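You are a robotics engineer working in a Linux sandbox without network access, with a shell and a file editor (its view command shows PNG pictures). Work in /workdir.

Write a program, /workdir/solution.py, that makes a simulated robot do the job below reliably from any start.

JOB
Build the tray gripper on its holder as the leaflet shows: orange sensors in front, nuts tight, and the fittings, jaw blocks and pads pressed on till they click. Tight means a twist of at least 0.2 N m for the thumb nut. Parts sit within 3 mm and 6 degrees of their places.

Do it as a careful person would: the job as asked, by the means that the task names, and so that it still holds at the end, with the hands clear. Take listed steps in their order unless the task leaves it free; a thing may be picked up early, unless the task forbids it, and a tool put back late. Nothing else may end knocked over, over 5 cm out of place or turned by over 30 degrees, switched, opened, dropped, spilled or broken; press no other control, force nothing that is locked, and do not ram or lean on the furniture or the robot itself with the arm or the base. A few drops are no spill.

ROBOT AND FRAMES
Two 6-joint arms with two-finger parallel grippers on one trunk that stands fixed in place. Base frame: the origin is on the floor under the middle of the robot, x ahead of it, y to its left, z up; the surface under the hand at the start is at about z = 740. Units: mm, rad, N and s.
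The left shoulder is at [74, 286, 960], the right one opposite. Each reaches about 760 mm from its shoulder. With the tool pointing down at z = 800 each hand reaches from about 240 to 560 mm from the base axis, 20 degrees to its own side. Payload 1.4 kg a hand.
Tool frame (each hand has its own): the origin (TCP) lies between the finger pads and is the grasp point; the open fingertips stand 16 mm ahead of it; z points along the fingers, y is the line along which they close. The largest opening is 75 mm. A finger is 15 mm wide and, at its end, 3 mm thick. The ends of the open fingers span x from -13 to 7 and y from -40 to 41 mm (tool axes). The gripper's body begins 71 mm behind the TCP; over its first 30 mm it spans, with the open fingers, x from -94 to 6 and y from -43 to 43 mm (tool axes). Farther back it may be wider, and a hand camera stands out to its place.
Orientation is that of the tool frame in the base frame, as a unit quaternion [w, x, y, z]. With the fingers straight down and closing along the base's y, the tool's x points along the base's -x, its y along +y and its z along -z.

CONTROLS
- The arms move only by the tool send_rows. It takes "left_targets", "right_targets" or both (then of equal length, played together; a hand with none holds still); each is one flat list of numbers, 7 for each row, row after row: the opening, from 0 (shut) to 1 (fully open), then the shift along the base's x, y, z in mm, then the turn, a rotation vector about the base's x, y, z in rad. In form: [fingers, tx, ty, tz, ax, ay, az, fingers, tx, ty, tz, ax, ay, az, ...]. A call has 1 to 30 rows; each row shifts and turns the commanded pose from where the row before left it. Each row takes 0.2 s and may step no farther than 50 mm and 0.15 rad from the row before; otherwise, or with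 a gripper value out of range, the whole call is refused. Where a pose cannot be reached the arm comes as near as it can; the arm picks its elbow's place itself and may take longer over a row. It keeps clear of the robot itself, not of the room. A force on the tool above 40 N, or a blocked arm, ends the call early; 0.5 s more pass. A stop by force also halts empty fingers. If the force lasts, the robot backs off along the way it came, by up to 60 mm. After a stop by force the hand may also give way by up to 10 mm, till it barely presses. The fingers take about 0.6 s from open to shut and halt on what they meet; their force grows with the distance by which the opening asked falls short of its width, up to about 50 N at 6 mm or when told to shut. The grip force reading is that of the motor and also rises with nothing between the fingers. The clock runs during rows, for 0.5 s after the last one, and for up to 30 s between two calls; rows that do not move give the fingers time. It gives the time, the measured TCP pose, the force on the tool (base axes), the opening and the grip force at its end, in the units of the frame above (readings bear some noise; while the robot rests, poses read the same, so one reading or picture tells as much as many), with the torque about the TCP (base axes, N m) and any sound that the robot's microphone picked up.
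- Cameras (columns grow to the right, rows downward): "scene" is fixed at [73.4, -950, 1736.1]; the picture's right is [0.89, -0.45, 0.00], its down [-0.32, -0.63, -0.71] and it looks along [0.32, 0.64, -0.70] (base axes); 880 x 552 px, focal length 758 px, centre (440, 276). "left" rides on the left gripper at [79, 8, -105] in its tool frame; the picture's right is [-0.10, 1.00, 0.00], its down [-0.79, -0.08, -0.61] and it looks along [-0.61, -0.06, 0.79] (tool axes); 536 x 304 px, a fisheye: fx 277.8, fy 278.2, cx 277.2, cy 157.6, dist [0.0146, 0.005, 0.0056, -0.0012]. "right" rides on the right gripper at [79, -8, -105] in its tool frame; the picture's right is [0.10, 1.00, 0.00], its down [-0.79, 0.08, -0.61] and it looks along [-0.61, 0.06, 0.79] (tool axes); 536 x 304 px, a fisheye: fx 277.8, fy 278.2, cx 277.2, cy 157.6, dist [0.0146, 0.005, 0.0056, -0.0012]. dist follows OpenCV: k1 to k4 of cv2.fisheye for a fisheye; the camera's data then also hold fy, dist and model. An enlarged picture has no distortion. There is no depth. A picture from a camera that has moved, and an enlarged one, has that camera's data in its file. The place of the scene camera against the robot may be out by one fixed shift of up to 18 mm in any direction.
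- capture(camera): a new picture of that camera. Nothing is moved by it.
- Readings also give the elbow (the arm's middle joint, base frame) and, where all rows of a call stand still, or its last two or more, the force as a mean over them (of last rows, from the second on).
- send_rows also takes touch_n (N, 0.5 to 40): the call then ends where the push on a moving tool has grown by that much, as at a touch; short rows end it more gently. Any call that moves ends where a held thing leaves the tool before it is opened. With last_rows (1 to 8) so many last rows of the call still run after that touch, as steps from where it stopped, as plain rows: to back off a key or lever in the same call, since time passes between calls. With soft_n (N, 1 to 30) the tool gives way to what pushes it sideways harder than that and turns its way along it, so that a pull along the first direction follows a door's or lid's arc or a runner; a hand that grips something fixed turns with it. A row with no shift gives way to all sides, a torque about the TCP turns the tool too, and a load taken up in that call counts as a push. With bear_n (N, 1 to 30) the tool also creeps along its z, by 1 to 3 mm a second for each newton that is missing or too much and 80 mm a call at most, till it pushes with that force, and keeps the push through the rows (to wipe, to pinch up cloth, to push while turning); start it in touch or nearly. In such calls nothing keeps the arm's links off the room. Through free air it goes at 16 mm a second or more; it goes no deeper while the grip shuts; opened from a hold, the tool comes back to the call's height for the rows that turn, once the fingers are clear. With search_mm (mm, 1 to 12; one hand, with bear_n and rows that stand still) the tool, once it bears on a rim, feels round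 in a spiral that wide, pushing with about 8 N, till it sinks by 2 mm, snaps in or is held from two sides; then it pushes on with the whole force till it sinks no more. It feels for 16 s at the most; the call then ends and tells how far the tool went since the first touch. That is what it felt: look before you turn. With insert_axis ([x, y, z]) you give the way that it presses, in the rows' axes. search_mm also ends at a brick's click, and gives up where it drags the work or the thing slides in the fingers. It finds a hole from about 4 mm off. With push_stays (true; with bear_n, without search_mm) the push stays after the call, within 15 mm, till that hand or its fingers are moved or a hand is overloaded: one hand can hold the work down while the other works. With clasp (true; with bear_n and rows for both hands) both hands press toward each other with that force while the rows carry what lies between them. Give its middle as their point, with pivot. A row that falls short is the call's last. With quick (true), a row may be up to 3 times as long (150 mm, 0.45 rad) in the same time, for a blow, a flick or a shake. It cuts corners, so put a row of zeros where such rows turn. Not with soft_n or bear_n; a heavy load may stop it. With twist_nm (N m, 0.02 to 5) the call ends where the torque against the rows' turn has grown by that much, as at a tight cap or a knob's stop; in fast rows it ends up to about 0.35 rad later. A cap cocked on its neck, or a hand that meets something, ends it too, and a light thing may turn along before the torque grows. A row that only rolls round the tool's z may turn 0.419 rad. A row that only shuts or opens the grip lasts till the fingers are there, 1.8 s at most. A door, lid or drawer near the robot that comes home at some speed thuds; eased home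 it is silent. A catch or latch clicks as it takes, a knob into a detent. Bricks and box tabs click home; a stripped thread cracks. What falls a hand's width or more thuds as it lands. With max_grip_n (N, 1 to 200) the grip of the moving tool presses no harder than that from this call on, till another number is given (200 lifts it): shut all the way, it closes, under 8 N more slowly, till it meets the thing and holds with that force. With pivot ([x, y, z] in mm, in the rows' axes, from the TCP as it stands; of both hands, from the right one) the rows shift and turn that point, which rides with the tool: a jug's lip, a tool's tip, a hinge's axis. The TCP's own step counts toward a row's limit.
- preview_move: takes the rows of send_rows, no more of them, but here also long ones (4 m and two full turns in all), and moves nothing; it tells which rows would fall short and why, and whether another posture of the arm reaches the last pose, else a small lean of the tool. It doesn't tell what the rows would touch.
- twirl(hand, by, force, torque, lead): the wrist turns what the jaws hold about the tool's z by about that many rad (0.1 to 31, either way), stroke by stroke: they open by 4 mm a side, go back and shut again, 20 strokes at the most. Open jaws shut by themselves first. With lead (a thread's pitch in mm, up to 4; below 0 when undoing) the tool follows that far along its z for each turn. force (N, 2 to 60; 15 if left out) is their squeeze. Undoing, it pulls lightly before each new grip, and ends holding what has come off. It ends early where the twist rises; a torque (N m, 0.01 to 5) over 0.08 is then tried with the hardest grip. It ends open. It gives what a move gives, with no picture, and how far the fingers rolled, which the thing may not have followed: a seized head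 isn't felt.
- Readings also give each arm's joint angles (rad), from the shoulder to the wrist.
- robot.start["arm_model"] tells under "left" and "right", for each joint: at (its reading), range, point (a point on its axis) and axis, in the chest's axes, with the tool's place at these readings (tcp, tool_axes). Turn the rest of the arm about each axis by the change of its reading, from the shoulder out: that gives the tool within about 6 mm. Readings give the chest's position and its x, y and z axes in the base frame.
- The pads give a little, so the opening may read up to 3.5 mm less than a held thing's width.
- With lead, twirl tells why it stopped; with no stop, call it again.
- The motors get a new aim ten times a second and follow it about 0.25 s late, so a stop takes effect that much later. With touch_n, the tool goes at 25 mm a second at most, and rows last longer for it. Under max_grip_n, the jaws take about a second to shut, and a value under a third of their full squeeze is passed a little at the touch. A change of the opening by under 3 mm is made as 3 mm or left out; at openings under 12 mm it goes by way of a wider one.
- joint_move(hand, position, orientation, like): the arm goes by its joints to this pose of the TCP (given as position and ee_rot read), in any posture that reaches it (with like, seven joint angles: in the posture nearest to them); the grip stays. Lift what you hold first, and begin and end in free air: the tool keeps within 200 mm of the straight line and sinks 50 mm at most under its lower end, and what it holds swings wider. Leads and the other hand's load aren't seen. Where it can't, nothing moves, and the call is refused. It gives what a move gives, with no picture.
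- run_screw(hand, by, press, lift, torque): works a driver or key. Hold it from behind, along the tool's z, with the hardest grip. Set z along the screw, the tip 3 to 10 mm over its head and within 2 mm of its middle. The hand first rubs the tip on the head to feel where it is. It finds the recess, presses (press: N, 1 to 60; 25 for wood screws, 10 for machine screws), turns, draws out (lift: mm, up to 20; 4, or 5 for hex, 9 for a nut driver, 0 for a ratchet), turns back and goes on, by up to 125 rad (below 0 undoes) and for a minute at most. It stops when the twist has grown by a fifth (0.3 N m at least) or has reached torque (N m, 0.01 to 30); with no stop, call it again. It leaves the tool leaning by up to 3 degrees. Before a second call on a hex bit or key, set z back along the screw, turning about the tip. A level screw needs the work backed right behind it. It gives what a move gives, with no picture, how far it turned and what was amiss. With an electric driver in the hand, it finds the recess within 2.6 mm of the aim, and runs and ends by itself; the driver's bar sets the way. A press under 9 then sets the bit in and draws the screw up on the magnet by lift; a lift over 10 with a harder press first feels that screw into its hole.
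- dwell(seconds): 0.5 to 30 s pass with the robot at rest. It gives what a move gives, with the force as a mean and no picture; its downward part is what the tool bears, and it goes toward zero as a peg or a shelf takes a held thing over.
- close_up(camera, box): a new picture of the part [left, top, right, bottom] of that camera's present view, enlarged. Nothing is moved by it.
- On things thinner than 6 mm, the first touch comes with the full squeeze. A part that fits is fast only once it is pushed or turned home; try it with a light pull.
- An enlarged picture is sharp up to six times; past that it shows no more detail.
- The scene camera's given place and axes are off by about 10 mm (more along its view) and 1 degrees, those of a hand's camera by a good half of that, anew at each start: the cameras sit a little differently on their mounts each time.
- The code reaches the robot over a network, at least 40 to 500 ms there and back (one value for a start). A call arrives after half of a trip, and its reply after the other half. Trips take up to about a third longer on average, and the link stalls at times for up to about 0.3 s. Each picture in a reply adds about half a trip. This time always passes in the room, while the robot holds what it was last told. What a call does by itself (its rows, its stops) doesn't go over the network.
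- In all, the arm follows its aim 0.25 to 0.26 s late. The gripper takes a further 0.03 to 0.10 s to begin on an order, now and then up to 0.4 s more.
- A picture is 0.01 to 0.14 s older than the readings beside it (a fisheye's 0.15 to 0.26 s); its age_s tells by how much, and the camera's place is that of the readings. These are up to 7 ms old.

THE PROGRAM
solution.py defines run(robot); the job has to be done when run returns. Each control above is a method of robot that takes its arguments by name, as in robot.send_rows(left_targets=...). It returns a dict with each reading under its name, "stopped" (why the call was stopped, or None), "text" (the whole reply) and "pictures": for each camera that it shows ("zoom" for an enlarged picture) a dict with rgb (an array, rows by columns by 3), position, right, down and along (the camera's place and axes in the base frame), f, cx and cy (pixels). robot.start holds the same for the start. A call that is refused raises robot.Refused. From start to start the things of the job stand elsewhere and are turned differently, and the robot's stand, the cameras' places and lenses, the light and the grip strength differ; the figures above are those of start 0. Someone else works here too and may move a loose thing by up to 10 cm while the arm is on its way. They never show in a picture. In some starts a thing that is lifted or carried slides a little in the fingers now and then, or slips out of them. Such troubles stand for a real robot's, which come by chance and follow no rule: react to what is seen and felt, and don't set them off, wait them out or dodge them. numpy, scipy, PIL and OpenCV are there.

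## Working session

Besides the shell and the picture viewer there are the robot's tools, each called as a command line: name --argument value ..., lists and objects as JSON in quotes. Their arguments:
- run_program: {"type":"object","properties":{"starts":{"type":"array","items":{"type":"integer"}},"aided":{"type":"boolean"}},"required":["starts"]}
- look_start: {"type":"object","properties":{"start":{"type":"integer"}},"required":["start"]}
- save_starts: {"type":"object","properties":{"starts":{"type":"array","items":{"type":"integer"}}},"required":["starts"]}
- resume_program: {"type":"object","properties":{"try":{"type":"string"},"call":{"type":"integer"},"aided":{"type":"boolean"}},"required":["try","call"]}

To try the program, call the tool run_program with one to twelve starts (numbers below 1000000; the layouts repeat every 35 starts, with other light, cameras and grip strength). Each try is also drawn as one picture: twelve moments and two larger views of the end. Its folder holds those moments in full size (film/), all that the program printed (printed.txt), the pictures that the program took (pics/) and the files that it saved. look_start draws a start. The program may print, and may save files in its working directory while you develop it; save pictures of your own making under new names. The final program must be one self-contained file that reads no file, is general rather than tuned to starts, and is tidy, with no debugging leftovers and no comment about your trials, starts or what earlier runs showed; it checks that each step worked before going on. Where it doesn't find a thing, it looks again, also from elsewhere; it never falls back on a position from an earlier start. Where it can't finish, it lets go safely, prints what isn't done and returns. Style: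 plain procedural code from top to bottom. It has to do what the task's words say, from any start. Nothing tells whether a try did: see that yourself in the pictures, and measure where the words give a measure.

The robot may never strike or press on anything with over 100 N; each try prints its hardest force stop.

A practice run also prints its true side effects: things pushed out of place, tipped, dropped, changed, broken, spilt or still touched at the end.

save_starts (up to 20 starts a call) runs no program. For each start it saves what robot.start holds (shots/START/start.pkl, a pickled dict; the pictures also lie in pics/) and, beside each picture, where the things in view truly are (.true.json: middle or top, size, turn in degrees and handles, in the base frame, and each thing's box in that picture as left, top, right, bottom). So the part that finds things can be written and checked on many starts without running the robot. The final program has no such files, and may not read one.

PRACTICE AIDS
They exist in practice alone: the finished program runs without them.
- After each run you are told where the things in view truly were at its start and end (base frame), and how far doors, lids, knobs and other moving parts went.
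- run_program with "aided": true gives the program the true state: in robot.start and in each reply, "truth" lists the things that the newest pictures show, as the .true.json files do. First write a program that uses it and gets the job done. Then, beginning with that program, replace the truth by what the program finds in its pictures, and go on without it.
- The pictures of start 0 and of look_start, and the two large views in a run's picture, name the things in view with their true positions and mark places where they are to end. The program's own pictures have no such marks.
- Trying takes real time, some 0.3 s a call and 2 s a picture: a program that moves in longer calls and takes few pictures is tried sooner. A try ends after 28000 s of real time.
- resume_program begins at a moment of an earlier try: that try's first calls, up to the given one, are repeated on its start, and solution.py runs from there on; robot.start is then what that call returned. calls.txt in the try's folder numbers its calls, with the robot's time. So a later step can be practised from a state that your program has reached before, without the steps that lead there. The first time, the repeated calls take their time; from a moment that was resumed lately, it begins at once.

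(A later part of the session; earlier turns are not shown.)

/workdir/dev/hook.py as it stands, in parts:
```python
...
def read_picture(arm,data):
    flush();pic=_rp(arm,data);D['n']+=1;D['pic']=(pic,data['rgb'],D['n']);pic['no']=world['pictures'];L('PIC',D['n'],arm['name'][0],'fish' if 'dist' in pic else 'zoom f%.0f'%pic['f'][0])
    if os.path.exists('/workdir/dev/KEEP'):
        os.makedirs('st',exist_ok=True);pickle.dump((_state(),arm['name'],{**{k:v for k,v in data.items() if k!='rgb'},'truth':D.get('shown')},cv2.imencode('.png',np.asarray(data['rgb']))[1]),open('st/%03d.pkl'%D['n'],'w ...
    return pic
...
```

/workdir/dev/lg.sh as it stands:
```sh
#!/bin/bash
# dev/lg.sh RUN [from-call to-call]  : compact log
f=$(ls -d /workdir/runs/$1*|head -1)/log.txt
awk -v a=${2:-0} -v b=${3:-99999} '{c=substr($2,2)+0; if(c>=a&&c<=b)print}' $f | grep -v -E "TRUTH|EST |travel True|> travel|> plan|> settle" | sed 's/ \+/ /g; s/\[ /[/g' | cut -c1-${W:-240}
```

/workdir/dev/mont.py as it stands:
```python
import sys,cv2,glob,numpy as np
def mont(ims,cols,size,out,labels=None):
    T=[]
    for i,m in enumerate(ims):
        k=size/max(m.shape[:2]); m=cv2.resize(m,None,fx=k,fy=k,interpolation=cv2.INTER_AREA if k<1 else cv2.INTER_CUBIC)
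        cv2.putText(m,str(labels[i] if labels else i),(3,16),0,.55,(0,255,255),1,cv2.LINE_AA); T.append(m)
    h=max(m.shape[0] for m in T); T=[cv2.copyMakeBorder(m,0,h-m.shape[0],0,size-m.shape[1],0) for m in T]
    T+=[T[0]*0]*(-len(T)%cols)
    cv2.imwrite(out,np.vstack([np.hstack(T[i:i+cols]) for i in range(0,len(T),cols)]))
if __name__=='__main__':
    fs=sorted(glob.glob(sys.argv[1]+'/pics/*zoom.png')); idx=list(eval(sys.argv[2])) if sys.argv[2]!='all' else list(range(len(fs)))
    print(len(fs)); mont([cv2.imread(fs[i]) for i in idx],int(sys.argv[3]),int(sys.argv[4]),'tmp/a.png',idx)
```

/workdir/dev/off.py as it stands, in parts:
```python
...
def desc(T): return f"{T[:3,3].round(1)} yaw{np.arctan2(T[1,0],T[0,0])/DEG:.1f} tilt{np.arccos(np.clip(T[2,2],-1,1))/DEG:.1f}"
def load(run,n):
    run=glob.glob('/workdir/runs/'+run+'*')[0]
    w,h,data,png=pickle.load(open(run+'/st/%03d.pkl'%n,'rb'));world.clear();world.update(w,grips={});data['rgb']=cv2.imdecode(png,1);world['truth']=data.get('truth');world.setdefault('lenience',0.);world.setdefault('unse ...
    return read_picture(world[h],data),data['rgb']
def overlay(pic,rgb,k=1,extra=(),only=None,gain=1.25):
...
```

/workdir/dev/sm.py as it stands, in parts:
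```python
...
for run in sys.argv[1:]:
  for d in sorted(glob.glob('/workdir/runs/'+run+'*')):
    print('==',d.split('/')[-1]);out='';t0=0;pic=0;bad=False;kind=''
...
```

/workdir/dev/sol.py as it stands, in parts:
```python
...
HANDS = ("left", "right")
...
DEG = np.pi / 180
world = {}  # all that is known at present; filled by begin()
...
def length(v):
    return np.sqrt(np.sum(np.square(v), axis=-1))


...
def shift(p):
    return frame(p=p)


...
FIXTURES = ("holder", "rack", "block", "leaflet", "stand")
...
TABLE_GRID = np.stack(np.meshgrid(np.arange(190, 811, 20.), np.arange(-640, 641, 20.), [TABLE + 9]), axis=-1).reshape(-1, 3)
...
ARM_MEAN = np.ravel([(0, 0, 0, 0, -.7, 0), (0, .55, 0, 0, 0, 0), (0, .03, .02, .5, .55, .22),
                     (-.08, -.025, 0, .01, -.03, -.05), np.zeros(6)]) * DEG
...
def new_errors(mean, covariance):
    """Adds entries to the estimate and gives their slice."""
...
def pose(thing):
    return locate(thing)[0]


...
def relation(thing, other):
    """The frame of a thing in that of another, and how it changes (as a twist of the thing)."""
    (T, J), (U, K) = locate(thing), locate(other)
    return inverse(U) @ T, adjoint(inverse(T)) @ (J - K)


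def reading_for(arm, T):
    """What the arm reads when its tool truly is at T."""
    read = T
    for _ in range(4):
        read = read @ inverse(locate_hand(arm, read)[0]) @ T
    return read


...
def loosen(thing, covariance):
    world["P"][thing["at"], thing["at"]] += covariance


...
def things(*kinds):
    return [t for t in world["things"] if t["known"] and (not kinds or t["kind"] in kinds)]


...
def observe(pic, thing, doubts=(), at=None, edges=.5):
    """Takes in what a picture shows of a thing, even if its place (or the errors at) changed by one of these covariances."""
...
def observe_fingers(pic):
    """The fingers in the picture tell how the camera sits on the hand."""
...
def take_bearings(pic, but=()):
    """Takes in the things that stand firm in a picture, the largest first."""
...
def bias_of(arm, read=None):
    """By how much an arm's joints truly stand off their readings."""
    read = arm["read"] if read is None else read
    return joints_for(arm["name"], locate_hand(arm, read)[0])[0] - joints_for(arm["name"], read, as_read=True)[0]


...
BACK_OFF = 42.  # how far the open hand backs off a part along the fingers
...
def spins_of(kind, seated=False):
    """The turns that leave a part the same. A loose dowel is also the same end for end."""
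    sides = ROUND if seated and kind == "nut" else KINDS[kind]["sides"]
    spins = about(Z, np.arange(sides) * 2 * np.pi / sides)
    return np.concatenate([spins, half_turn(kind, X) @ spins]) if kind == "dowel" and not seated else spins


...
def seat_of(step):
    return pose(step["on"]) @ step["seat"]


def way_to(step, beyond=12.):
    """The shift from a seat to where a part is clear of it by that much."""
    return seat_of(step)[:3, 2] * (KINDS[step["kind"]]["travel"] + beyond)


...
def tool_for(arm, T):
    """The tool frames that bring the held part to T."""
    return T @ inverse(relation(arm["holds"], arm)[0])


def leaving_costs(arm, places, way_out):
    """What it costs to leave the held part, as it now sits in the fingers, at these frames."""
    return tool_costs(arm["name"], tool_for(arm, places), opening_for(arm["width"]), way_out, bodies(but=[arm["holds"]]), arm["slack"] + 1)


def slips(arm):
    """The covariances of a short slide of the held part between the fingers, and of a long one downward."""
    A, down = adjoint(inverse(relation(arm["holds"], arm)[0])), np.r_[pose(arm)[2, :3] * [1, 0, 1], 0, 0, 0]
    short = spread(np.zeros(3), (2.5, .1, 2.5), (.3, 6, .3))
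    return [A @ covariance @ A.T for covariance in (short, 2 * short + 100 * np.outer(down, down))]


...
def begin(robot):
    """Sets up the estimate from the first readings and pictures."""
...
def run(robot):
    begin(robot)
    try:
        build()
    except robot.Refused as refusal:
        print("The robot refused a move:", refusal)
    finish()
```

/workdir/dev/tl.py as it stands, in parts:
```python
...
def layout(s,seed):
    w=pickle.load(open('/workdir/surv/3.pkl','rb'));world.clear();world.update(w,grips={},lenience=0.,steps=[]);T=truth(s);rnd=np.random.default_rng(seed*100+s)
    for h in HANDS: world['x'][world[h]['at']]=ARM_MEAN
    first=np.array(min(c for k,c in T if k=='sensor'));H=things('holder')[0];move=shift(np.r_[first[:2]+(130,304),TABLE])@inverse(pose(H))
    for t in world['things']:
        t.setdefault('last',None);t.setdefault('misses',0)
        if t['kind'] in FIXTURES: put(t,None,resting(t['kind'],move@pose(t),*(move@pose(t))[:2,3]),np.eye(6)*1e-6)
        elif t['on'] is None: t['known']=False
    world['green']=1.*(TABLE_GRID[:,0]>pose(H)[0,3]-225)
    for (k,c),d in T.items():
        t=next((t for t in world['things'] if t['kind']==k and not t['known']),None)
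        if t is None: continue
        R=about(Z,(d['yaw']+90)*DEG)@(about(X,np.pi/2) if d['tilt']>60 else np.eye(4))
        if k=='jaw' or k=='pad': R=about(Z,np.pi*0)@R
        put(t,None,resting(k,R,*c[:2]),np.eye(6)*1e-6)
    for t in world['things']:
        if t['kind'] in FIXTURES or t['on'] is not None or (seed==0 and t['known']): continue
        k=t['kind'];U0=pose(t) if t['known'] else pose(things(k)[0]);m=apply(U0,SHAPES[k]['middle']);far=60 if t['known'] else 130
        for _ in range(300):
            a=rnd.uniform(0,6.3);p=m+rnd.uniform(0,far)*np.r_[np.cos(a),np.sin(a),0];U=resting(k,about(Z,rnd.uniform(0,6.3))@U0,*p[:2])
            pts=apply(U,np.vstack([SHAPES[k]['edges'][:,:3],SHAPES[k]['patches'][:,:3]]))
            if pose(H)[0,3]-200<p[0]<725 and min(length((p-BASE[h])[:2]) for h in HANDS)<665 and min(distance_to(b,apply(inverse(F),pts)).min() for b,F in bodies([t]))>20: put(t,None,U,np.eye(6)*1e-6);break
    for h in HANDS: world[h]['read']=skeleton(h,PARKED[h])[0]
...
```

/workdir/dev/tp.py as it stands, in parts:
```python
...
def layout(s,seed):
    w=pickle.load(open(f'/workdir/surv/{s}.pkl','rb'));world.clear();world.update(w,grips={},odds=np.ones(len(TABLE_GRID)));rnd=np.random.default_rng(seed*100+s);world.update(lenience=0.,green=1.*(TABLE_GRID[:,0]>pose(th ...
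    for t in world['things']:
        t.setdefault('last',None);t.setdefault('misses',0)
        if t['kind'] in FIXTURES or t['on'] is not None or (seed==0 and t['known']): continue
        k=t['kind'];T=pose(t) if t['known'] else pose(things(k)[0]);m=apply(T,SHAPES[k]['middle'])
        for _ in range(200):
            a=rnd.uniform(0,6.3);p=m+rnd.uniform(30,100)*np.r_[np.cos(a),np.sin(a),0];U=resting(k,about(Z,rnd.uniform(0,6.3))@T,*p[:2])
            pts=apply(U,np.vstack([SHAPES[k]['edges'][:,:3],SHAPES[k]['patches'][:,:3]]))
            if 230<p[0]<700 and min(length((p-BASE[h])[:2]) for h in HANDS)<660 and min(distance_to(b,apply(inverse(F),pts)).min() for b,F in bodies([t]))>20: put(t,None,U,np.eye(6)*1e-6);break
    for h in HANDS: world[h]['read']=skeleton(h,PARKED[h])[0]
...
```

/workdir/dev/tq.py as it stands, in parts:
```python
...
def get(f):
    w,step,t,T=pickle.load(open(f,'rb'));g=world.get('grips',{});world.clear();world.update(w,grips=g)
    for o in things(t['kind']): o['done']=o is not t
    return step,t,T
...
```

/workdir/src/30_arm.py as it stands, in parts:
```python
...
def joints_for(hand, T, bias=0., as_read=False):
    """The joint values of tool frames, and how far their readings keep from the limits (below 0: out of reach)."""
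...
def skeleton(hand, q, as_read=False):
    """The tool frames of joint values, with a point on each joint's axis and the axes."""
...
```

```bash
cd /workdir; cat > /tmp/f.py <<'E'
import re
p='dev/off.py';s=open(p).read()
s=s.replace("def load(run,n):","def fixup():\n    for h in HANDS:\n        if 'mount' not in world[h]: world[h]['mount']=new_errors(np.zeros(6),1e-10*np.eye(6))\ndef load(run,n):")
s=s.replace("    return read_picture(world[h],data),data['rgb']","    fixup();return read_picture(world[h],data),data['rgb']")
open(p,'w').write(s)
p='dev/tl.py';s=open(p).read()
s=s.replace("    for h in HANDS: world['x'][world[h]['at']]=ARM_MEAN\n","    fixup()\n    for h in HANDS: world['x'][world[h]['at']]=ARM_MEAN[6:];world['x'][world[h]['mount']]=ARM_MEAN[:6]\n")
open(p,'w').write(s)
p='dev/tp.py';s=open(p).read()
s=s.replace("world.update(w,grips={},odds=np.ones(len(TABLE_GRID)));","world.update(w,grips={},odds=np.ones(len(TABLE_GRID)));fixup();")
open(p,'w').write(s)
p='dev/tq.py';s=open(p).read()
s=s.replace("world.update(w,grips=g)\n","world.update(w,grips=g);fixup()\n")
open(p,'w').write(s)
E
python3 /tmp/f.py; head -3 dev/tp.py dev/drop.py; python3 build.py dev/hook.py; cd dev; cat > t8.py <<'E'
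# begin() on the saved starts
from off import *
class R: pass
for s in eval(sys.argv[1]):
    r=R();r.start=pickle.load(open(f'/workdir/shots/{s}/start.pkl','rb'));begin(r)
    print(s,[(t['kind'],pose(t)[:2,3].round()) for t in things(*FIXTURES)],[(world['x'][world[h]['camera']['at']][:3]).round(1) for h in HANDS])
    for h in HANDS:
        a=world[h];T=pose(a);assert length((reading_for(a,T)-a['read'])[:3,3])<.01
        q=joints_for(h,T)[0];assert np.abs(skeleton(h,q)[0]-T).max()<1e-6
E
OMP_NUM_THREADS=1 python3 t8.py "[3,5,14,16,19]"; OMP_NUM_THREADS=1 timeout 500 python3 tl.py "[4,12]" 0 path | cut -c1-250
```

```text
==> dev/tp.py <==
# offline test of the planner: python3 tp.py "[surveyed starts]" seed [path] ; seed>0 moves loose things at random
import sys
from off import *

==> dev/drop.py <==
# my own little drop simulator (shapes from SHAPES): python3 drop.py "[layouts]" seed n  -> falls/*.pkl
import sys,mujoco
from tp import *
2638 lines
3 [('holder', array([429.,  50.])), ('rack', array([ 324., -231.])), ('block', array([ 434., -302.])), ('leaflet', array([667., 113.])), ('stand', array([ 489., -166.]))] [array([ 4.4, -2.3,  2.7]), array([ 1.5,  2.6, 10.7])]
5 [('holder', array([530., 100.])), ('rack', array([ 425., -180.]))] [array([ 1. ,  2.7, -4.2]), array([-1.8,  1.3, -3. ])]
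14 [('holder', array([529., -49.])), ('block', array([ 536., -400.]))] [array([0.3, 3. , 2.5]), array([-3. , -2.9,  8.6])]
16 [('holder', array([483.,  48.])), ('rack', array([ 377., -232.]))] [array([0.6, 1.2, 3.6]), array([ 3.4, -3.9,  4.5])]
19 [('holder', array([530., 149.])), ('rack', array([ 425., -132.])), ('block', array([ 535., -202.]))] [array([ 0.4, -0.7, 20. ]), array([ 5. , -5. ,  1.1])]
4 0 [431. -50.] 9s legs 22: pad r[7 w16 t27s0>t27s0 sl2 sk0,0 0s]
12 0 [431.   0.] 9s legs 22: pad r[4 w16 t36s0>t36s0 sl0.5 sk0,15 0s]
```

```bash
cd /workdir; python3 dev/sm.py 023_start11 023_start1/ 2>&1 | cut -c1-330 | head -60
```

```text
== 023_start11
survey 156.0 p 35  GO_AND_SEE FALLEN
dowel c48 p35: [r t27s0>t27s0 sk0,0] !check_load(c64) L3.06 p0.16 @[0.1 -0.2 0.9] y-0.0 t0.9  64s
dowel c72 p42: [r t36s1>t36s0 sk0,0] L4.44 p-0.4 @[0.1 -0.1 0.5] y0.0 t0.6  57s
adapter c92 p49: [l t9s0>t9s0 sk0,0] L49.7 p-0.0 @[-0.2 -0.2 0.2] y-0.4 t0.1  67s
head c115 p56: [l t9s0>t9s0 sk0,0 LAY] [l t9s0>t9s0 sk0,0] L40.3 p-0.7 @[0.2 0.2 -0.2] y0.0 t0.6  94s
nut c151 p67: [l t18s0>t18s0 sk0,0] L7.57 p6.18 @[0.1 -0. 6.5] y-7.6 t0.2  193s
nut c213 p79: [l t9s0>t9s0 sk0,0] L9.99 p6.56 @[0.2 0.1 6.3] y-30.4 t0.5  190s
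fitting c262 p91: [r t27s0>t27s0 sk0,0] !check_load(c272) !take(c272) PUT_AWAY [l t27s0>t27s0 sk0,0] L7.04 p1.64 L0.4 L0.47 <snap> L-2.2 @[0. 0. 0.1] y-0.0 t0.4  142s
fitting c307 p102: [r t27s0>t27s0 sk0,0] !check_load(c319) !check_load(c322) L5.99 p1.55 L-0.2 L-0.8 <snap> L-3.2 @[0. -0. -0.] y0.0 t0.6  109s
jaw c336 p109: [l t18s0>t18s0 sk0,0] L3.53 p0.46 L-0.0 <snap> L-1.5 @[0.1 -0. -0.1] y-0.3 t0.3  96s
jaw c362 p116: [l t36s0>t36s0 sk0,0] L5.63 p1.01 L-0.2 <snap> L-1.5 @[0. -0. 0.1] y0.3 t0.2  72s
buffer c387 p123: [r t27s0>t27s0 sk0,0] L3.66 p0.99 @[0. 0. -0.] y-0.0 t0.2  53s
buffer c410 p130: [l t36s0>t36s0 sk0,0] L8.51 p0.39 @[0.1 0.1 0. ] y-0.0 t0.5  69s
sensor c434 p137: [r t18s0>t18s0 sk0,0] L2.88 p0.64 @[-0.6 -0.1 1.8] y0.0 t1.7  60s
sensor c456 p144: [r t27s0>t27s0 sk0,0] !bring(c465) !install(c465) PUT_AWAY [r t27s0>t27s0 sk0,0] <thud> STOP(c480 row 15: the held thing left the tool [reset] {'heard': 'thud) <T : thud> FORGET(sensor c480) !travel(c480) !bring(c480) !install(c480) GO_AND_SEE FOUND [r t34s0>t34s0 sk0,0 LAY] [l t20s0>t-72s0 sk0,0] STOP(c508 row
plate c540 p167: [r t27s1>t27s0 sk0,0] L13.9 p-0.9 @[-0. 0. -0.] y0.0 t1.0  76s
plate c562 p174: [r t54s1>t54s0 sk0,0] L10.6 p-0.6 @[0. 0. 0.] y-0.0 t0.9  69s
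pin c582 p181: [r t-18s15>t-9s0 sk0,0] L19.5 p8.82 L6.81 p7.39 FEEL p-0.1 GO_AND_SEE @[0. -0. 0.3] y-0.0 t1.1  131s
pin c612 p190: [l t53s30>t60s45 sk0,0] !check_load(c625) L19.2 p8.72 L4.77 p5.55 L5.39 p4.51 FEEL p-1.8 @[0. 0.1 0.2] y0.0 t1.2  147s
pad c644 p196: [r t27s0>t27s1 sk0,0] L6.38 p0.79 L0.13 <snap> L-1.5 @[0. -0. -0.] y-0.0 t0.6  112s
pad c672 p203: [r t27s0>t27s0 sk0,0 LAY] <pop> <T : pop | hardest press of> [l t45s0>t45s1 sk0,0] L2.03 p1.76 L1.24 <snap> L-0.8 @[-0. 0.1 -0.1] y-0.5 t0.2  182s
 missing [] 2391.5s
== calls.txt
Traceback (most recent call last):
  File "/workdir/dev/sm.py", line 6, in <module>
    for l in open(d+'/log.txt'):
             ~~~~^^^^^^^^^^^^^^
NotADirectoryError: [Errno 20] Not a directory: '/workdir/runs/023_start1/calls.txt/log.txt'
```

```bash
cd /workdir; W=200 dev/lg.sh 023_start16 283 330 | head -120
```

```text
 876.6 c283 send_ l n27 o0 [0.9 1.7 2.2] {'twist_nm': 0.3} -> t530.8 [481.3, 85.0, 850.0] F [-1.6, 0.0, -1.5] T [-0.07, -0.31, 0.01] gap 24.6 58.0 
 877.8 c284 send_ l n1 o39 [0. 0. 0.] -> t531.8 [481.3, 86.2, 849.8] F [0.7, -0.2, -0.8] T [-0.03, -0.02, 0.01] gap 38.6 0.0 
 881.1 c285 send_ l n15 o39 [-0.3 -4.1 -1.2] {'quick': True} -> t535.4 [482.7, 82.5, 850.2] F [-0.2, 0.7, 0.1] T [-0.03, 0.02, 0.0] gap 38.6 0.0 
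 883.1 c286 send_ l n1 o0 [0. 0. 0.] -> t536.4 [481.0, 83.8, 849.5] F [-1.3, 0.4, 0.1] T [-0.05, -0.05, 0.05] gap 23.2 58.4 
 889.1 c287 send_ l n27 o0 [1.1 2. 1. ] {'twist_nm': 0.3} -> t538.8 [479.5, 82.4, 849.5] F [-0.3, 1.0, 0.3] T [-0.11, -0.06, -0.05] gap 22.9 57.7 row 7: the torque grew by the amount asked [reset] 
 891.4 c288 send_ l n1 o39 [0. 0. 0.] -> t539.8 [479.7, 82.6, 849.5] F [-0.1, -0.2, 0.4] T [-0.02, 0.0, -0.01] gap 38.9 0.1 
 893.2 c289 send_ l n5 o39 [0.9 -0.6 -1.4] {'quick': True} -> t541.6 [479.6, 82.1, 847.6] F [-1.6, 1.1, 0.0] T [-0.01, -0.03, 0.05] gap 38.9 0.1 
 895.3 c290 send_ l n1 o0 [0. 0. 0.] -> t542.6 [480.0, 81.8, 848.4] F [0.4, 0.8, 1.0] T [-0.06, -0.08, 0.14] gap 23.5 57.9 
 898.7 c291 send_ l n27 o0 [1.8 3.8 1.7] {'twist_nm': 0.4} -> t543.9 [479.8, 82.2, 848.4] F [-1.6, 0.2, -0.6] T [-0.09, -0.01, -0.04] gap 23.2 58.0 row 3: the torque grew by the amount asked [reset] 
 900.2 c292 send_ l n1 o39 [0. 0. 0.] -> t545.0 [479.8, 82.2, 848.4] F [-0.3, -0.4, -1.0] T [-0.01, 0.01, -0.03] gap 39.1 0.2 
 901.5 c293 send_ l n3 o39 [1.3 0.6 -0.4] {'quick': True} -> t546.2 [481.6, 82.8, 846.3] F [1.3, -0.7, 0.2] T [0.01, 0.01, 0.0] gap 39.1 0.0 
 901.5 c293 < twist_home True 
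 901.5 c293 > look_at_seat left nut nut
 903.5 c294 PIC 101 l zoom f1009
 903.6 c294 fit head n67 e0.79 c1.00 s5.2 r7 [0.2 1.9 -0.6] 0.4deg
 903.6 c294 fit head wobble n67 e0.87 c0.91 s1.6 r28 [0. 2.4 -0.6] 0.3deg
 903.6 c294 fit jaw n43 e0.84 c0.94 s1.6 r2 [0.4 -0. -0.2] 0.2deg
 903.6 c294 fit nut n94 e0.93 c0.95 s1.5 r21 [0.1 0.6 -0.9] 13.0deg
 903.6 c294 < look_at_seat True [-0.1 0. 0.5] yaw-0.8 tilt0.3
 905.5 c295 send_ l n6 o39 [-2. -6.2 41.5] -> t548.4 [479.2, 76.7, 888.1] F [-0.2, 0.0, -0.1] T [0.02, 0.0, 0.0] gap 39.1 0.2 
 905.5 c295 < tighten True 
 905.5 c295 < make_fast True 
 905.5 c295 < fit_part True 
 905.5 c295 SNAP call 295
 905.5 c295 > fit_part fitting
 905.6 c295 > next_leg fitting arr
 905.7 c295 < next_leg tuple [405. -200. 763.] cost3.1 right w14.9 sl0 sk0,0 t18s0>t18s0 final
 905.7 c295 > take fitting leg
 910.0 c296 send_ l n20 o39 [-184.7 321.2 115.2] -> t553.2 [293.8, 397.8, 1003.6] F [1.5, 0.8, 0.0] T [0.01, 0.02, 0.04] gap 39.1 0.1 
 911.2 c297 send_ r n1 o25 [0. 0. 0.] -> t554.4 [284.0, -394.0, 1004.5] F [-1.5, 0.4, 0.4] T [-0.03, 0.02, 0.01] gap 24.9 0.1 
 915.2 c298 send_ r n16 o25 [108.3 194.9 -184.9] -> t558.2 [391.9, -197.0, 818.1] F [-1.2, 0.5, -0.1] T [0.02, -0.01, -0.03] gap 24.9 0.1 
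 917.1 c299 PIC 102 r zoom f990
 917.1 c299 fit rack n19 e0.89 c1.00 s0.8 r10 [0.6 0.7 0.1] 0.2deg
 917.2 c299 fit block n27 e0.78 c0.83 s0.6 r2 [0.2 0.3 -0.1] 0.1deg
 917.2 c299 fit sensor n64 e0.83 c1.00 s1.2 r2 [0.3 0.1 -0.2] 0.3deg
 917.2 c299 fit pin n29 e0.59 c1.00 s1.5 r1 [0.1 0.1 -0.3] 0.4deg
 917.2 c299 fit fitting n47 e0.96 c1.00 s1.6 r5 [0.1 0.2 0.5] 0.7deg
 917.2 c299 fit fitting n59 e0.95 c1.00 s1.3 r2 [-0.1 0.3 0.3] 0.5deg
 919.1 c300 send_ r n5 o25 [8.1 -9. -36.3] -> t560.5 [400.2, -207.2, 783.8] F [-0.2, -0.4, 0.5] T [-0.01, 0.01, -0.02] gap 24.9 0.0 
 920.8 c301 PIC 103 r zoom f1001
 920.8 c301 fit block n18 e0.94 c0.75 s7.5 r4 [-0.1 1.9 -1. ] 0.3deg
 920.8 c301 fit sensor n17 e1.00 c1.00 s1.7 r2 [0. 0.3 -0.2] 0.1deg
 920.8 c301 fit fitting n61 e0.90 c1.00 s3.7 r2 [-0.3 0.4 0.1] 0.7deg
 922.1 c302 send_ r n2 o25 [0.1 1.1 -4.3] -> t561.8 [399.8, -207.1, 779.1] F [-1.7, -0.3, 0.4] T [-0.02, 0.02, 0.0] gap 24.9 0.1 
 923.1 c303 send_ r n2 o25 [0.6 0.9 -0. ] -> t562.8 [400.6, -206.3, 779.8] F [0.2, -1.0, 0.3] T [-0.01, 0.02, 0.02] gap 24.9 0.1 
 924.6 c304 send_ r n1 o0 [0. 0. 0.] -> t563.9 [400.8, -206.5, 779.7] F [0.7, 0.5, 1.1] T [0.01, 0.02, 0.02] gap 13.9 57.7 
 926.7 c305 send_ r n3 o0 [0.2 0.1 23.8] -> t565.1 [400.6, -207.0, 800.8] F [-0.3, -0.4, -1.5] T [0.03, -0.02, -0.02] gap 13.9 58.2 
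 926.7 c305 > check_load right [401.94 -199.47 803.11] right
 928.8 c306 PIC 104 r zoom f999
 928.9 c306 fit block n14 e0.79 c0.93 s0.4 r5 [-0.1 0.3 -0.2] 0.1deg
 928.9 c306 fit block wobble n14 e0.79 c0.93 s0.1 r20 [-0.1 0.4 -0.1] 0.2deg
 928.9 c306 fit pad n16 e0.81 c1.00 s2.6 r5 [-0.6 -1.1 -0.3] 0.2deg
 928.9 c306 fit pad wobble n16 e0.81 c1.00 s0.4 r20 [-0.7 -1. -0.3] 0.4deg
 928.9 c306 fit sensor n86 e0.86 c1.00 s13.3 r3 [0.9 0.4 0.4] 0.2deg
 928.9 c306 fit fitting n28 e0.89 c1.00 s1.1 r3 [0.2 -0. 0.1] 0.1deg
 929.0 c306 fit fitting n47 e0.66 c0.96 s5.0 r4 [0. 0.2 -0.1] 1.7deg
 929.0 c306 fit fitting wide n46 e0.96 c0.96 s1.6 r22 [-1.1 1.2 1.3] 2.6deg
 929.0 c306 < check_load True 
 929.0 c306 < take True 
 929.0 c306 > install right fitting
 929.0 c306 > bring right fitting
 929.0 c306 < bring None 
 929.0 c306 < install False 
 929.0 c306 > put_away right
 929.2 c306 > set_down right [416. -468. 740.] yaw-30.0 tilt0.0
 939.0 c307 send_ r n22 o0 [7.5 -265. 1.9] -> t570.6 [409.3, -469.1, 806.2] F [0.3, 0.0, 0.0] T [-0.01, 0.01, 0.04] gap 13.9 58.4 
 939.0 c307 > check_load right [416. -468. 740.] right
 941.1 c308 PIC 105 r zoom f989
 941.1 c308 fit fitting n45 e0.84 c1.00 s0.1 r3 [-0.2 0.1 0.3] 0.2deg
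 941.2 c308 fit fitting wide n45 e0.84 c1.00 s0.1 r21 [-0.3 0.2 0.3] 0.2deg
 941.2 c308 fit fitting wide n45 e0.84 c1.00 s0.0 r66 [-0.3 0.2 0.3] 0.2deg
 941.2 c308 < check_load True 
 943.6 c309 send_ r n3 o0 [-2.3 -1.9 -29.8] -> t572.2 [406.7, -473.2, 774.5] F [0.2, 0.0, 0.9] T [-0.02, 0.0, -0.04] gap 13.9 58.1 
 945.3 c310 send_ r n4 o0 [0. 0. -9.] {'touch_n': 4} -> t573.4 [406.7, -473.5, 773.1] F [-0.3, -0.1, 2.1] T [-0.01, 0.02, 0.0] gap 13.9 57.9 row 3: TOUCH 
 946.8 c311 send_ r n1 o25 [0. 0. 0.] -> t574.6 [407.1, -473.9, 773.5] F [-0.9, 0.5, -0.4] T [-0.03, -0.04, 0.0] gap 24.9 0.2 
 948.4 c312 send_ r n5 o25 [-9. 5.5 40.5] -> t576.2 [396.7, -468.6, 812.7] F [0.3, 0.0, -0.6] T [-0.03, -0.01, -0.06] gap 24.9 0.1 
 948.4 c312 < set_down True 
 948.4 c312 < put_away True 
 948.4 c312 > next_leg fitting arr
 948.5 c312 < next_leg tuple [356. -201. 763.] cost3.2 left w14.9 sl0 sk0,0 t27s0>t27s0 final
 948.5 c312 > take fitting leg
 951.6 c313 send_ r n13 o25 [-115.2 71.1 192.6] -> t579.6 [282.6, -396.6, 1006.5] F [0.3, -0.1, -0.3] T [0.0, 0.01, 0.0] gap 24.9 0.0 
 955.8 c314 send_ l n19 o25 [41. -600.2 -174.7] -> t584.0 [334.7, -203.8, 828.9] F [-0.1, 0.8, -0.4] T [0.04, 0.04, -0.04] gap 25.2 0.1 
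 957.4 c315 PIC 106 l zoom f980
 957.4 c315 fit rack n103 e0.81 c0.97 s12.3 r7 [1.2 -2. 2.9] 0.6deg
 957.4 c315 fit rack wobble n103 e0.83 c0.97 s1.2 r26 [1.2 -1.9 3. ] 0.6deg
 957.4 c315 fit sensor n32 e0.81 c0.64 s4.8 r3 [0.2 -0.5 0.4] 1.1deg
 957.5 c315 fit sensor n19 e0.89 c1.00 s0.9 r1 [0.1 0.2 0.1] 0.0deg
 957.5 c315 fit fitting n61 e0.77 c0.96 s1.8 r2 [-0.1 0.1 0.3] 0.6deg
 957.5 c315 fit fitting wide n61 e0.87 c0.96 s1.2 r9 [-0.8 1.1 1.4] 1.0deg
 959.2 c316 send_ l n5 o25 [9.8 -17. -32.6] -> t586.0 [342.8, -218.0, 794.8] F [-2.1, 2.1, 1.2] T [0.01, 0.01, -0.01] gap 25.2 0.1 
 961.8 c317 PIC 107 l zoom f1000
 961.8 c317 fit rack n79 e0.94 c1.00 s4.4 r5 [-0.2 -0.6 0.8] 0.2deg
 961.9 c317 fit sensor n14 e1.00 c1.00 s0.2 r1 [0. 0. 0.] 0.1deg
 961.9 c317 fit fitting n61 e0.84 c0.68 s2.3 r3 [-0.7 1.3 1.2] 1.1deg
 961.9 c317 fit fitting wide n61 e0.84 c0.68 s1.4 r11 [-0.8 1.5 1.3] 1.0deg
 963.2 c318 send_ l n2 o25 [1.2 -2.7 -0.1] -> t587.6 [345.2, -221.7, 796.2] F [-0.1, 1.5, -0.2] T [0.0, 0.02, -0.04] gap 25.2 0.1 
 964.3 c319 send_ l n2 o25 [-2.4 0.4 -1. ] -> t588.5 [343.0, -221.9, 794.7] F [-1.1, 2.1, -0.5] T [-0.01, -0.03, 0.01] gap 25.2 0.1 
 965.5 c320 send_ l n1 o0 [0. 0. 0.] -> t589.6 [343.2, -222.0, 794.8] F [0.6, -0.4, -0.7] T [0.02, 0.01, 0.02] gap 15.1 58.1 
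 967.2 c321 send_ l n3 o0 [-0.3 0.7 23.9] -> t590.8 [342.6, -220.8, 816.0] F [-1.0, 0.4, -1.4] T [-0.05, 0.01, 0.01] gap 15.1 58.4 
 967.2 c321 > check_load left [353.75 -197.46 802.94] left
 968.9 c322 PIC 108 l zoom f993
 969.0 c322 fit rack n100 e0.83 c1.00 s15.2 r4 [-1.4 -0.7 1.2] 0.2deg
 969.0 c322 fit rack wobble n101 e0.84 c1.00 s1.0 r28 [-1.5 -0.5 1.3] 0.2deg
 969.0 c322 fit sensor n17 e1.00 c0.64 s0.6 r2 [-0.2 -0.1 0.1] 0.1deg
 969.0 c322 fit sensor n12 e0.75 c1.00 s0.2 r1 [0. 0. 0.1] 0.1deg
 969.0 c322 fit fitting n52 e0.83 c0.58 s1.4 r5 [-0.5 0.5 0.4] 0.6deg
 969.1 c322 fit fitting wide n55 e0.76 c0.58 s0.6 r21 [-0.6 0.6 0.5] 0.7deg
 969.1 c322 fit fitting wide n40 e0.42 c1.00 s7.7 r71 [-2.4 4.5 -2.2] 21.3deg
 969.1 c322 < check_load False 
 969.1 c322 < take False 
 969.1 c322 > put_away left
 969.2 c322 > set_down left [362. -36. 740.] yaw-90.0 tilt0.0
 974.4 c323 send_ l n14 o0 [18.4 167.8 -3.2] -> t594.8 [361.7, -52.1, 815.2] F [-1.8, 2.5, -0.1] T [0.04, -0.05, 0.0] gap 15.1 57.8 
 974.4 c323 > check_load left [362. -36. 740.] left
 976.0 c324 PIC 109 l zoom f979
 976.1 c324 fit rack n42 e0.90 c0.93 s6.1 r5 [-1.5 -1.4 1.3] 0.5deg
 976.1 c324 fit fitting n54 e0.96 c1.00 s1.9 r5 [-0.2 0.9 0.5] 0.4deg
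 976.1 c324 < check_load True 
 978.4 c325 send_ l n4 o0 [0. -1.3 -30.6] -> t596.5 [361.1, -53.3, 785.8] F [-0.4, 0.7, 0.0] T [0.03, 0.01, 0.01] gap 15.1 58.1 
```

```bash
cd /workdir; python3 dev/sm.py 023_start11 | sed -n 15p | cut -c300-900;  python3 - <<'E'
import subprocess,re
s=open('/workdir/dev/sm.py').read().replace("glob.glob('/workdir/runs/'+run+'*')","glob.glob('/workdir/runs/'+run.rstrip('/')+('' if run.endswith('/') else '*'))")
open('/workdir/dev/sm.py','w').write(s)
E
python3 dev/sm.py 023_start1/ | cut -c1-420; W=200 dev/lg.sh 023_start11 456 466 | grep -v "fit " | head -40
```

```text
== 023_start1
survey 118.1 p 29 
dowel c39 p29: [l t9s0>t9s0 sk0,0] L8.85 L9.25 L11.5 L9.09 L6.67 p0.94 @[0. -0.1 0.2] y0.0 t0.5  120s
dowel c86 p40: [r t36s0>t36s0 sk0,0] L5.38 p1.46 @[0. 0.1 0.4] y-0.0 t0.3  67s
adapter c112 p47: [l t9s0>t9s0 sk0,0] L50.0 p0.13 @[-0.2 -0.1 0.1] y-0.1 t0.2  46s
head c135 p54: [l t0s0>t0s0 sk0,0] STOP(c145 row 14: the held thing left the tool [reset]) FORGET(head c145) !travel(c145) !bring(c145) !install(c145) GO_AND_SEE FALLEN [l t-21s10>t-18s0 sk0,0] L38.4 p-0.8 @[-0.1 0. 0.3] y0.1 t0.6  108s
nut c171 p67: [l t9s0>t9s0 sk0,0] L6.35 p6.21 @[0.1 0.1 6.1] y-44.9 t0.4  186s
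nut c224 p80: [l t0s0>t0s0 sk0,0] L14.0 L9.38 p6.24 @[0.1 0.1 5.9] y-120.6 t0.2  228s
fitting c285 p93: [l t18s0>t18s0 sk0,0] L5.52 p2.31 L-0.1 L-0.0 <snap> L-2.3 @[0. 0. 0.1] y-0.0 t0.2  86s
fitting c312 p100: [l t28s1>t27s0 sk0,0] !check_load(c321) !take(c321) PUT_AWAY !check_load(c323) [l t9s0>t9s0 sk0,0] L6.12 p3.21 L0.6 L-0.0 <snap> L-2.2 @[0. 0. 0.] y-0.0 t0.1  126s
jaw c355 p111: [l t18s0>t18s0 sk0,0] L3.78 p1.38 L0.19 <snap> L-1.3 @[0. 0. -0.1] y-0.1 t0.3  89s
jaw c381 p118: [l t36s0>t-54s0 sk0,0 LAY] [l t-18s0>t72s0 sk0,0] L5.86 L6.4 L3.94 p1.51 L0.94 L0.38 <snap> L-0.9 @[0. 0.1 0. ] y-0.3 t0.1  174s
buffer c436 p131: [r t27s0>t27s0 sk0,0] L12.3 L12.8 L12.4 L10.3 L8.64 p0.64 @[0. -0. 0.1] y0.0 t0.2  147s
buffer c484 p142: [r t23s12>t18s0 sl1 sk-12,15 LAY] [l t18s0>t18s0 sk0,0] L5.7 p0.51 @[-0. 0. -0.1] y0.0 t0.3  116s
sensor c523 p153: [r t17s0>t18s1 sk0,0] L7.53 p1.72 @[0. -0. 0.4] y-0.0 t0.4  66s
sensor c546 p160: [l t26s1>t27s0 sk0,0] L6.11 p1.31 @[0. 0. 0.] y0.0 t0.4  72s
plate c569 p167: [r t36s2>t36s0 sk0,0] L15.9 p-0.3 @[0. 0. -0.] y-0.2 t0.3  87s
plate c594 p175: [l t45s2>t45s0 sk0,0] L13.9 p0.98 @[0. 0. -0.8] y-0.2 t0.3  87s
pin c616 p182: [r t-40s30>t-63s60 sk0,0] L17.5 p6.64 L4.93 p5.26 FEEL p-1.5 @[-0. -0.1 0.9] y-0.0 t1.2  120s
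pin c644 p189: [l t48s15>t60s45 sk0,0] !check_load(c657) L18.1 p-0.4 @[0. 0. 0.2] y-0.0 t1.1  93s
pad c668 p195: [r t36s0>t36s1 sk0,0] L6.32 p1.39 L0.97 <snap> L-1.1 @[0.1 0.1 0.6] y0.1 t0.6  107s
pad c696 p203: [r t15s12>t9s0 sl0.5 sk12,0 LAY] [l t18s0>t18s0 sk0,0] FORGET(pad c715) FALLEN !take(c715) [r t19s16>t72s0 sk0,0] FORGET(pad c718) - !take(c718) GO_AND_SEE FOUND [l t18s0>t18s0 sk0,0] L3.59 p-0.8 L-1.5 <snap> L-2.8 @[1.7 -0.5 2.2] y-0.9 t0.5  204s
 missing [] 2450.0s
1420.9 c456 PIC 144 r zoom f986
1421.0 c456 < look_at_seat True [-0.6 -0.1 1.8] yaw-15.0 tilt1.7
1421.0 c456 < find_on_seat True [-0.6 -0.1 1.8] yaw0.0 tilt1.7
1421.0 c456 < install True 
1421.0 c456 > make_fast sensor sensor
1421.0 c456 < make_fast True 
1421.0 c456 < fit_part True 
1421.0 c456 SNAP call 455
1421.0 c456 > fit_part sensor
1421.0 c456 > next_leg sensor arr
1421.2 c456 < next_leg tuple [357. -252. 768.] cost3.2 right w13.0 sl0 sk0,0 t27s0>t27s0 final
1421.2 c456 > take sensor leg
1425.2 c457 send_ r n12 o23 [-83.3 -210.3 -98.2] -> t898.9 [339.7, -234.2, 818.1] F [1.3, 0.8, 0.0] T [0.03, 0.02, 0.03] gap 22.6 0.1 
1427.1 c458 PIC 145 r zoom f991
1429.7 c459 send_ r n6 o23 [8.5 -17.4 -36.1] -> t901.8 [348.9, -252.6, 783.1] F [0.2, -0.5, -0.5] T [0.01, 0.03, 0.0] gap 22.6 0.0 
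1431.5 c460 PIC 146 r zoom f1009
1433.1 c461 send_ r n2 o23 [-0.7 0.1 -3.4] -> t903.8 [347.8, -253.2, 779.3] F [1.2, -0.4, 0.4] T [-0.03, 0.02, 0.0] gap 22.6 0.0 
1434.6 c462 send_ r n2 o23 [0.5 0.1 0.8] -> t905.1 [348.5, -252.7, 779.8] F [-0.1, 0.9, 0.4] T [0.0, 0.0, 0.01] gap 22.6 0.1 
1436.1 c463 send_ r n1 o0 [0. 0. 0.] -> t906.4 [349.0, -252.7, 780.2] F [-1.4, 0.3, -0.4] T [0.03, 0.01, 0.01] gap 11.6 56.1 
1438.4 c464 send_ r n3 o0 [0.1 -0. 24.9] -> t908.0 [347.5, -252.5, 803.8] F [0.2, 0.8, -1.2] T [0.0, -0.01, 0.0] gap 11.6 55.5 
1438.4 c464 > check_load right [354.07 -248.55 804.7 ] right
1440.6 c465 PIC 147 r zoom f1008
1440.8 c465 < check_load True 
1440.8 c465 < take True 
1440.8 c465 > install right sensor
1440.8 c465 > bring right sensor
1440.8 c465 < bring None 
1440.8 c465 < install False 
1440.8 c465 > put_away right
1440.9 c465 > set_down right [560. -360. 740.] yaw0.0 tilt0.0
1449.5 c466 send_ r n21 o0 [206.6 -109.8 0.7] -> t914.0 [556.5, -362.7, 806.6] F [-0.6, -1.1, 0.6] T [-0.03, 0.01, 0.01] gap 11.6 56.0 
1449.5 c466 > check_load right [560. -360. 740.] right
```

```bash
cd /workdir/dev; cat > t9.py <<'E'
from off import *
for run,n in (('023_start11',147),('023_start16',104)):
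    pic,rgb=load(run,n);arm=pic['arm'];t=arm['holds'];step=next(s for s in world['steps'] if s['part'] is None)
    for when in (0,1):
        spins=spins_of(step['kind'],True);tools=tool_for(arm,seat_of(step)@spins);b=bias_of(arm)
        q,m=joints_for(arm['name'],tools,b);i=m.argmax()
        print(run,step['kind'],'rel',desc(relation(t,arm)[0]),'bias',(b/DEG).round(1),'margin',m.max().round(3),q[i].round(2),leaving_costs(arm,seat_of(step)@spins,way_to(step)).min())
        for T in (tools[i]@shift(-BACK_OFF*Z),shift(way_to(step))@tools[i]): print('   ',*joints_for(arm['name'],T,b))
        observe_fingers(pic);take_bearings(pic);loosen(t,slips(arm)[0]/150);observe(pic,t,slips(arm))
E
OMP_NUM_THREADS=1 python3 t9.py
```

```text
023_start11 sensor rel [12.9 -0.  33.8] yaw-180.0 tilt153.2 bias [ 0.2  0.  -0.3 -1.   0.1  1.7] margin 0.263 [ 0.85  1.04  0.46  0.94 -0.02  0.05] 1.2636758289295298
    [ 0.85  0.92  0.54  0.98 -0.02  0.05] 0.3398998658826549
    [ 0.85  1.08  0.29  1.07 -0.02  0.05] 0.09261587440397645
023_start11 sensor rel [13.7  0.  32.4] yaw180.0 tilt154.6 bias [ 0.2  0.  -0.2 -1.   0.1  1.8] margin 0.102 [ 0.85  1.12  0.3   1.04 -0.02  0.05] inf
    [ 0.85  1.    0.39  1.08 -0.02  0.05] 0.19408907925700475
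    [ 0.85  1.22  0.    1.24 -0.02  0.05] -0.19577095428722285
023_start16 fitting rel [ 9.1  0.  35.1] yaw-180.0 tilt162.3 bias [ 0.9 -0.  -0.6 -0.4  0.9 -3.6] margin 0.259 [ 0.7   1.09  0.45  1.06  0.03 -0.1 ] 1.0855268977429278
    [ 0.69  1.01  0.45  1.14  0.03 -0.11] 0.2591602881752525
    [ 0.7   1.12  0.31  1.18  0.03 -0.1 ] 0.11817075816161765
023_start16 fitting rel [ 8.7  0.1 34. ] yaw-180.0 tilt164.8 bias [ 1.  -0.1 -0.4 -0.6  1.  -3.6] margin -0.057 [ 0.7   1.25  0.14  1.26  0.02 -0.1 ] inf
    [ 0.7   1.24  0.    1.41  0.02 -0.11] -0.19295428776542828
    [ 0.7   1.27  0.    1.37  0.02 -0.1 ] -0.19295428776542828
```

```bash
cd /workdir; python3 dev/sm.py 023_start14 | grep -E "^(jaw|sensor)" | cut -c1-1800; python3 dev/sm.py 023_start19 | grep -E "^(adapter)" | cut -c1-1200;  python3 dev/sm.py 023_start11 | grep -E "^sensor c456" | cut -c280-900
```

```text
jaw c439 p158: [l t45s0>t-45s0 sk0,0 LAY] [l t-9s0>t81s0 sk0,0] L0.9 p-0.2 L-0.3 L-1.7 L-2.8 L-4.5 @[-0. -0. 0.3] y0.0 t1.8 PRESS_ON_TOP <snap> @[0.1 0.1 -0.2] y-0.6 t0.3  196s
jaw c501 p171: [l t-31s12>t63s0 sl1 sk12,15 LAY] [l t-54s0>t36s0 sk0,0] STOP(c530 row 7: the held thing left the tool [reset] {'stops so far':) FORGET(jaw c530) !travel(c530) !bring(c530) !install(c530) GO_AND_SEE FOUND [r t-36s0>t54s0 sl1 sk0,0 LAY] !travel(c546) STOP(c549 row 3: the force on the tool passed its limit at 40 N (the) [r t-45s0>t45s0 sk0,0] !travel(c554) !take(c554) [r t-45s0>t45s0 sk0,0] STOP(c556 row 3: the force on the tool passed its limit at 44 N (the r) !travel(c556) !take(c556) [r t-63s0>t27s0 sk0,0] !travel(c558) !take(c558) [r t-63s0>t27s0 sk0,0] !travel(c560) !take(c560) [r t-45s0>t45s0 sk0,0] STOP(c562 row 3: the force on the tool passed its limit at 45 N (the r) !travel(c562) !take(c562) [r t-45s0>t45s0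 sk0,0] !travel(c564) !take(c564) [r t-63s0>t27s0 sk0,0] !travel(c566) !take(c566) [r t-63s0>t27s0 sk0,0] FORGET(jaw c568) FALLEN !take(c568) [r t6s2>t27s0 sk0,0 LAY] !travel(c570) !take(c570) [r t6s2>t27s0 sk0,0 LAY] FORGET(jaw c572) FOUND !take(c572) [r t27s0>t27s0 sk0,0 LAY] !travel(c574) !take(c574) [r t27s0>t27s0 sk0,0 LAY] [l t27s0>t27s0 sk0,0] L4.01 p-0.3 L-0.5 <snap> L-2.4 @[0.7 1.5 -0.2] y0.1 t0.2  380s
sensor c675 p213: [r t9s0>t9s0 sk0,0] L9.92 L10.2 L12.6 L12.9 L7.58 p0.77 @[-0.7 -0.2 1.7] y-0.0 t1.4  126s
sensor c719 p224: [r t18s0>t18s0 sk0,0] <thud> STOP(c729 row 19: the held thing left the tool [reset] {'heard': 'thud) <T : thud | stops so far: 5,> FORGET(sensor c729) !travel(c729) !bring(c729) !install(c729) GO_AND_SEE - GO_AND_SEE FALLEN [r t-26s8>t63s0 sk0,0] !travel(c743) !take(c743) [r t40s23>t-54s0 sk0,0] FORGET(sensor c746) - !take(c746) GO_AND_SEE FOUND [r t-32s15>t63s0 sk0,0] !travel(c753) !take(c753) [r t-11s0>t81s0 sk0,0] !travel(c755) !take(c755) [r t-32s15>t63s0 sk0,0] !travel(c757) !take(c757) [r t-11s0>t81s0 sk0,0] !travel(c759) !take(c759) [r t-32s15>t63s0 sk0,0] !travel(c761) !take(c761) [r t-11s0>t81s0 sk0,0] !travel(c763) !take(c763) [r t-32s15>t63s0 sk0,0] !travel(c765) !take(c765) [r t-11s0>t81s0 sk0,0] !travel(c767) !take(c767) [r t7s0>t7s0 sk0,0 LAY] FORGET(sensor c770) - !take(c770) GO_AND_SEE FOUND [r t7s0>t7s0 sk0,0 LAY] FORGET(sensor c777) - !take(c777) GO_AND_SEE FALLEN [r t-9s4>t81s0 sk0,0] !take(c785) [r t39s39>t25s0 sk0,0 LAY] !take(c787) [r t-32s11>t63s0 sk0,0] !travel(c789) !take(c789) [r t-32s11>t63s0 sk0,0] STOP(c790 row 2: the force on the tool passed its limit at 44 N (the r) !travel(c791) !take(c791) [r t-12s4>t81s0 sk0,0] STOP(c792 row 4: the force on the tool passed its limit at 40 N (the r) !travel(c793) !take(c793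) [r t-32s11>t63s0 sk0,0] !travel(c795) !take(c795) [r t-12s4>t81s0 sk0,0] !travel(c797) !take(c797) [r t-32s11>t63s0 sk0,0] STOP(c799 row 3: the force on the tool passed its limit at 41 N (the r) !travel(c799) !take(c799) [r t-12s4>t81s0 sk0,0] !travel(c801) !take(c801) [r t-32s11>t63s0 sk0,0] !travel(c803) !take(c803) [r t-12s4>t81s0 sk0,0] !travel(c805) !take(c805) FAILED 273s
adapter c98 p49: NONE NUDGE FORGET(adapter c107) GO_AND_SEE FOUND NONE NUDGE FORGET(adapter c120) GO_AND_SEE FOUND [r t45s0>t45s0 sl0.5 sk0,-15 LAY] STOP(c130 row 2: the force on the tool passed its limit at 40 N (the r) !take(c133) NONE NUDGE FORGET(adapter c144) GO_AND_SEE FOUND [r t45s0>t45s0 sl0.5 sk0,-15 LAY] [l t-9s0>t-9s0 sk0,0] FORGET(adapter c168) - !take(c169) GO_AND_SEE FOUND [l t-9s0>t-9s0 sk0,0] L49.1 p38.9 L38.3 p38.5 FEEL p-0.3 @[-0.1 0.1 0.4] y-0.0 t0.5  231s
4s0 sk0,0 LAY] [l t20s0>t-72s0 sk0,0] STOP(c508 row 3: the held thing left the tool [reset]) FORGET(sensor c508) !take(c508) GO_AND_SEE FOUND [l t20s0>t-72s0 sk0,0] !check_load(c523) L14.5 L5.33 p1.91 L0.62 p0.88 @[0. 0.1 0.4] y-0.0 t0.3  249s
```

```bash
cd /workdir; ls runs/023_start11; grep -E "TRUTH|EST" runs/023_start11/log.txt | sed 's/ \+/ /g' | cut -c12-170; tail -40 runs/023_start1/printed.txt | cut -c1-200
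```

```text
calls.txt
film
film.png
log.txt
ov
pics
printed.txt
solution.py
st
 EST holder [485.1 53. 740.1] yaw0.2 tilt0.0
 EST rack [ 380.6 -228.2 740. ] yaw0.0 tilt0.0
 EST block [ 491.2 -298.3 739.9] yaw0.2 tilt0.0
 EST leaflet [751.5 -24.4 740. ] yaw2.7 tilt0.0
 EST stand [ 546.1 -162.2 739.8] yaw-179.7 tilt0.0
 TRUTH dowel [500.4 40.1 768.7] yaw0.2 tilt0.4 err [ 5.3 2. -0. ] true (495.0, 38.0, 784.0) 99.0 1
 TRUTH dowel [500.2 66. 768.6] yaw0.2 tilt0.5 err [ 5.3 2.9 -0.1] true (495.0, 63.0, 784.0) -104.0 0
 TRUTH adapter [485. 52.6 780.2] yaw-0.4 tilt0.3 err [5. 2.6 0.2] true (480.0, 50.0, 785.0) -91.0 0
 TRUTH head [485.8 53.4 790.1] yaw0.1 tilt0.1 err [4.8 2.5 0.1] true (481.0, 51.0, 810.0) -90.0 0
 TRUTH nut [485.6 11.1 822.3] yaw4.6 tilt0.2 err [ 5.5 3.1 -0.2] true (480.0, 8.0, 830.0) 143.0 0
 TRUTH nut [485. 94.9 822.3] yaw-21.8 tilt0.3 err [ 5. 2.9 -0.2] true (480.0, 92.0, 830.0) -52.0 0
 TRUTH fitting [479.9 39.6 810. ] yaw0.1 tilt0.2 err [ 5. 2.6 -0.1] true (475.0, 37.0, 827.0) -90.0 0
 TRUTH fitting [479.8 67.4 810.2] yaw0.1 tilt0.1 err [ 4.8 30.4 0.1] true (475.0, 37.0, 827.0) -90.0 0
 TRUTH jaw [486. -21.5 822.3] yaw0.0 tilt0.3 err [ 5. -146.6 -0.7] true (481.0, 125.0, 839.0) -90.0 1
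 TRUTH jaw [485.8 128.4 822. ] yaw0.4 tilt0.2 err [4.8 2.4 0. ] true (481.0, 126.0, 838.0) -90.0 0
 TRUTH buffer [533. 128.9 840.9] yaw0.4 tilt0.8 err [ 5.2 2.9 -0.6] true (528.0, 126.0, 858.0) -53.0 0
 TRUTH buffer [533.2 -21.6 841.1] yaw0.0 tilt0.3 err [2.2 0.3 1.6] true (531.0, -22.0, 856.0) 125.0 8
 TRUTH sensor [439. 128.2 841.3] yaw0.4 tilt0.3 err [ 5.1 2.2 -0.6] true (434.0, 126.0, 865.0) -165.0 0
 TRUTH sensor [439.7 -21.9 841.3] yaw0.0 tilt0.5 err [ 4.5 1.1 -1.6] true (435.0, -23.0, 866.0) -60.0 2
 TRUTH plate [485.7 128.3 834. ] yaw0.3 tilt0.4 err [5.1 2.5 0. ] true (481.0, 126.0, 889.0) -90.0 0
 TRUTH plate [486. -21.3 834.2] yaw-0.1 tilt0.3 err [ 1.2 -2.3 -0.8] true (485.0, -19.0, 890.0) -91.0 7
 TRUTH pin [486. -9. 844.3] yaw-0.3 tilt91.3 err [ 3.9 1.5 -2.2] true (482.0, -31.0, 846.0) -176.0 89
 TRUTH pin [486. 115.6 843.9] yaw0.5 tilt91.2 err [ 4.8 2.1 -0.5] true (481.0, 134.0, 844.0) 171.0 92
 TRUTH pad [486.5 -21.4 934.2] yaw0.2 tilt1.2 err [ 5.5 -146.6 0.5] true (481.0, 125.0, 943.0) -91.0 1
 TRUTH pad [486.4 128.8 933.9] yaw-0.2 tilt0.5 err [ 4.4 2.8 -0.8] true (482.0, 126.0, 944.0) -90.0 1
The tray gripper is built.
missing []
real 2450 s, clock 1424, calls 752, pics 218
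```

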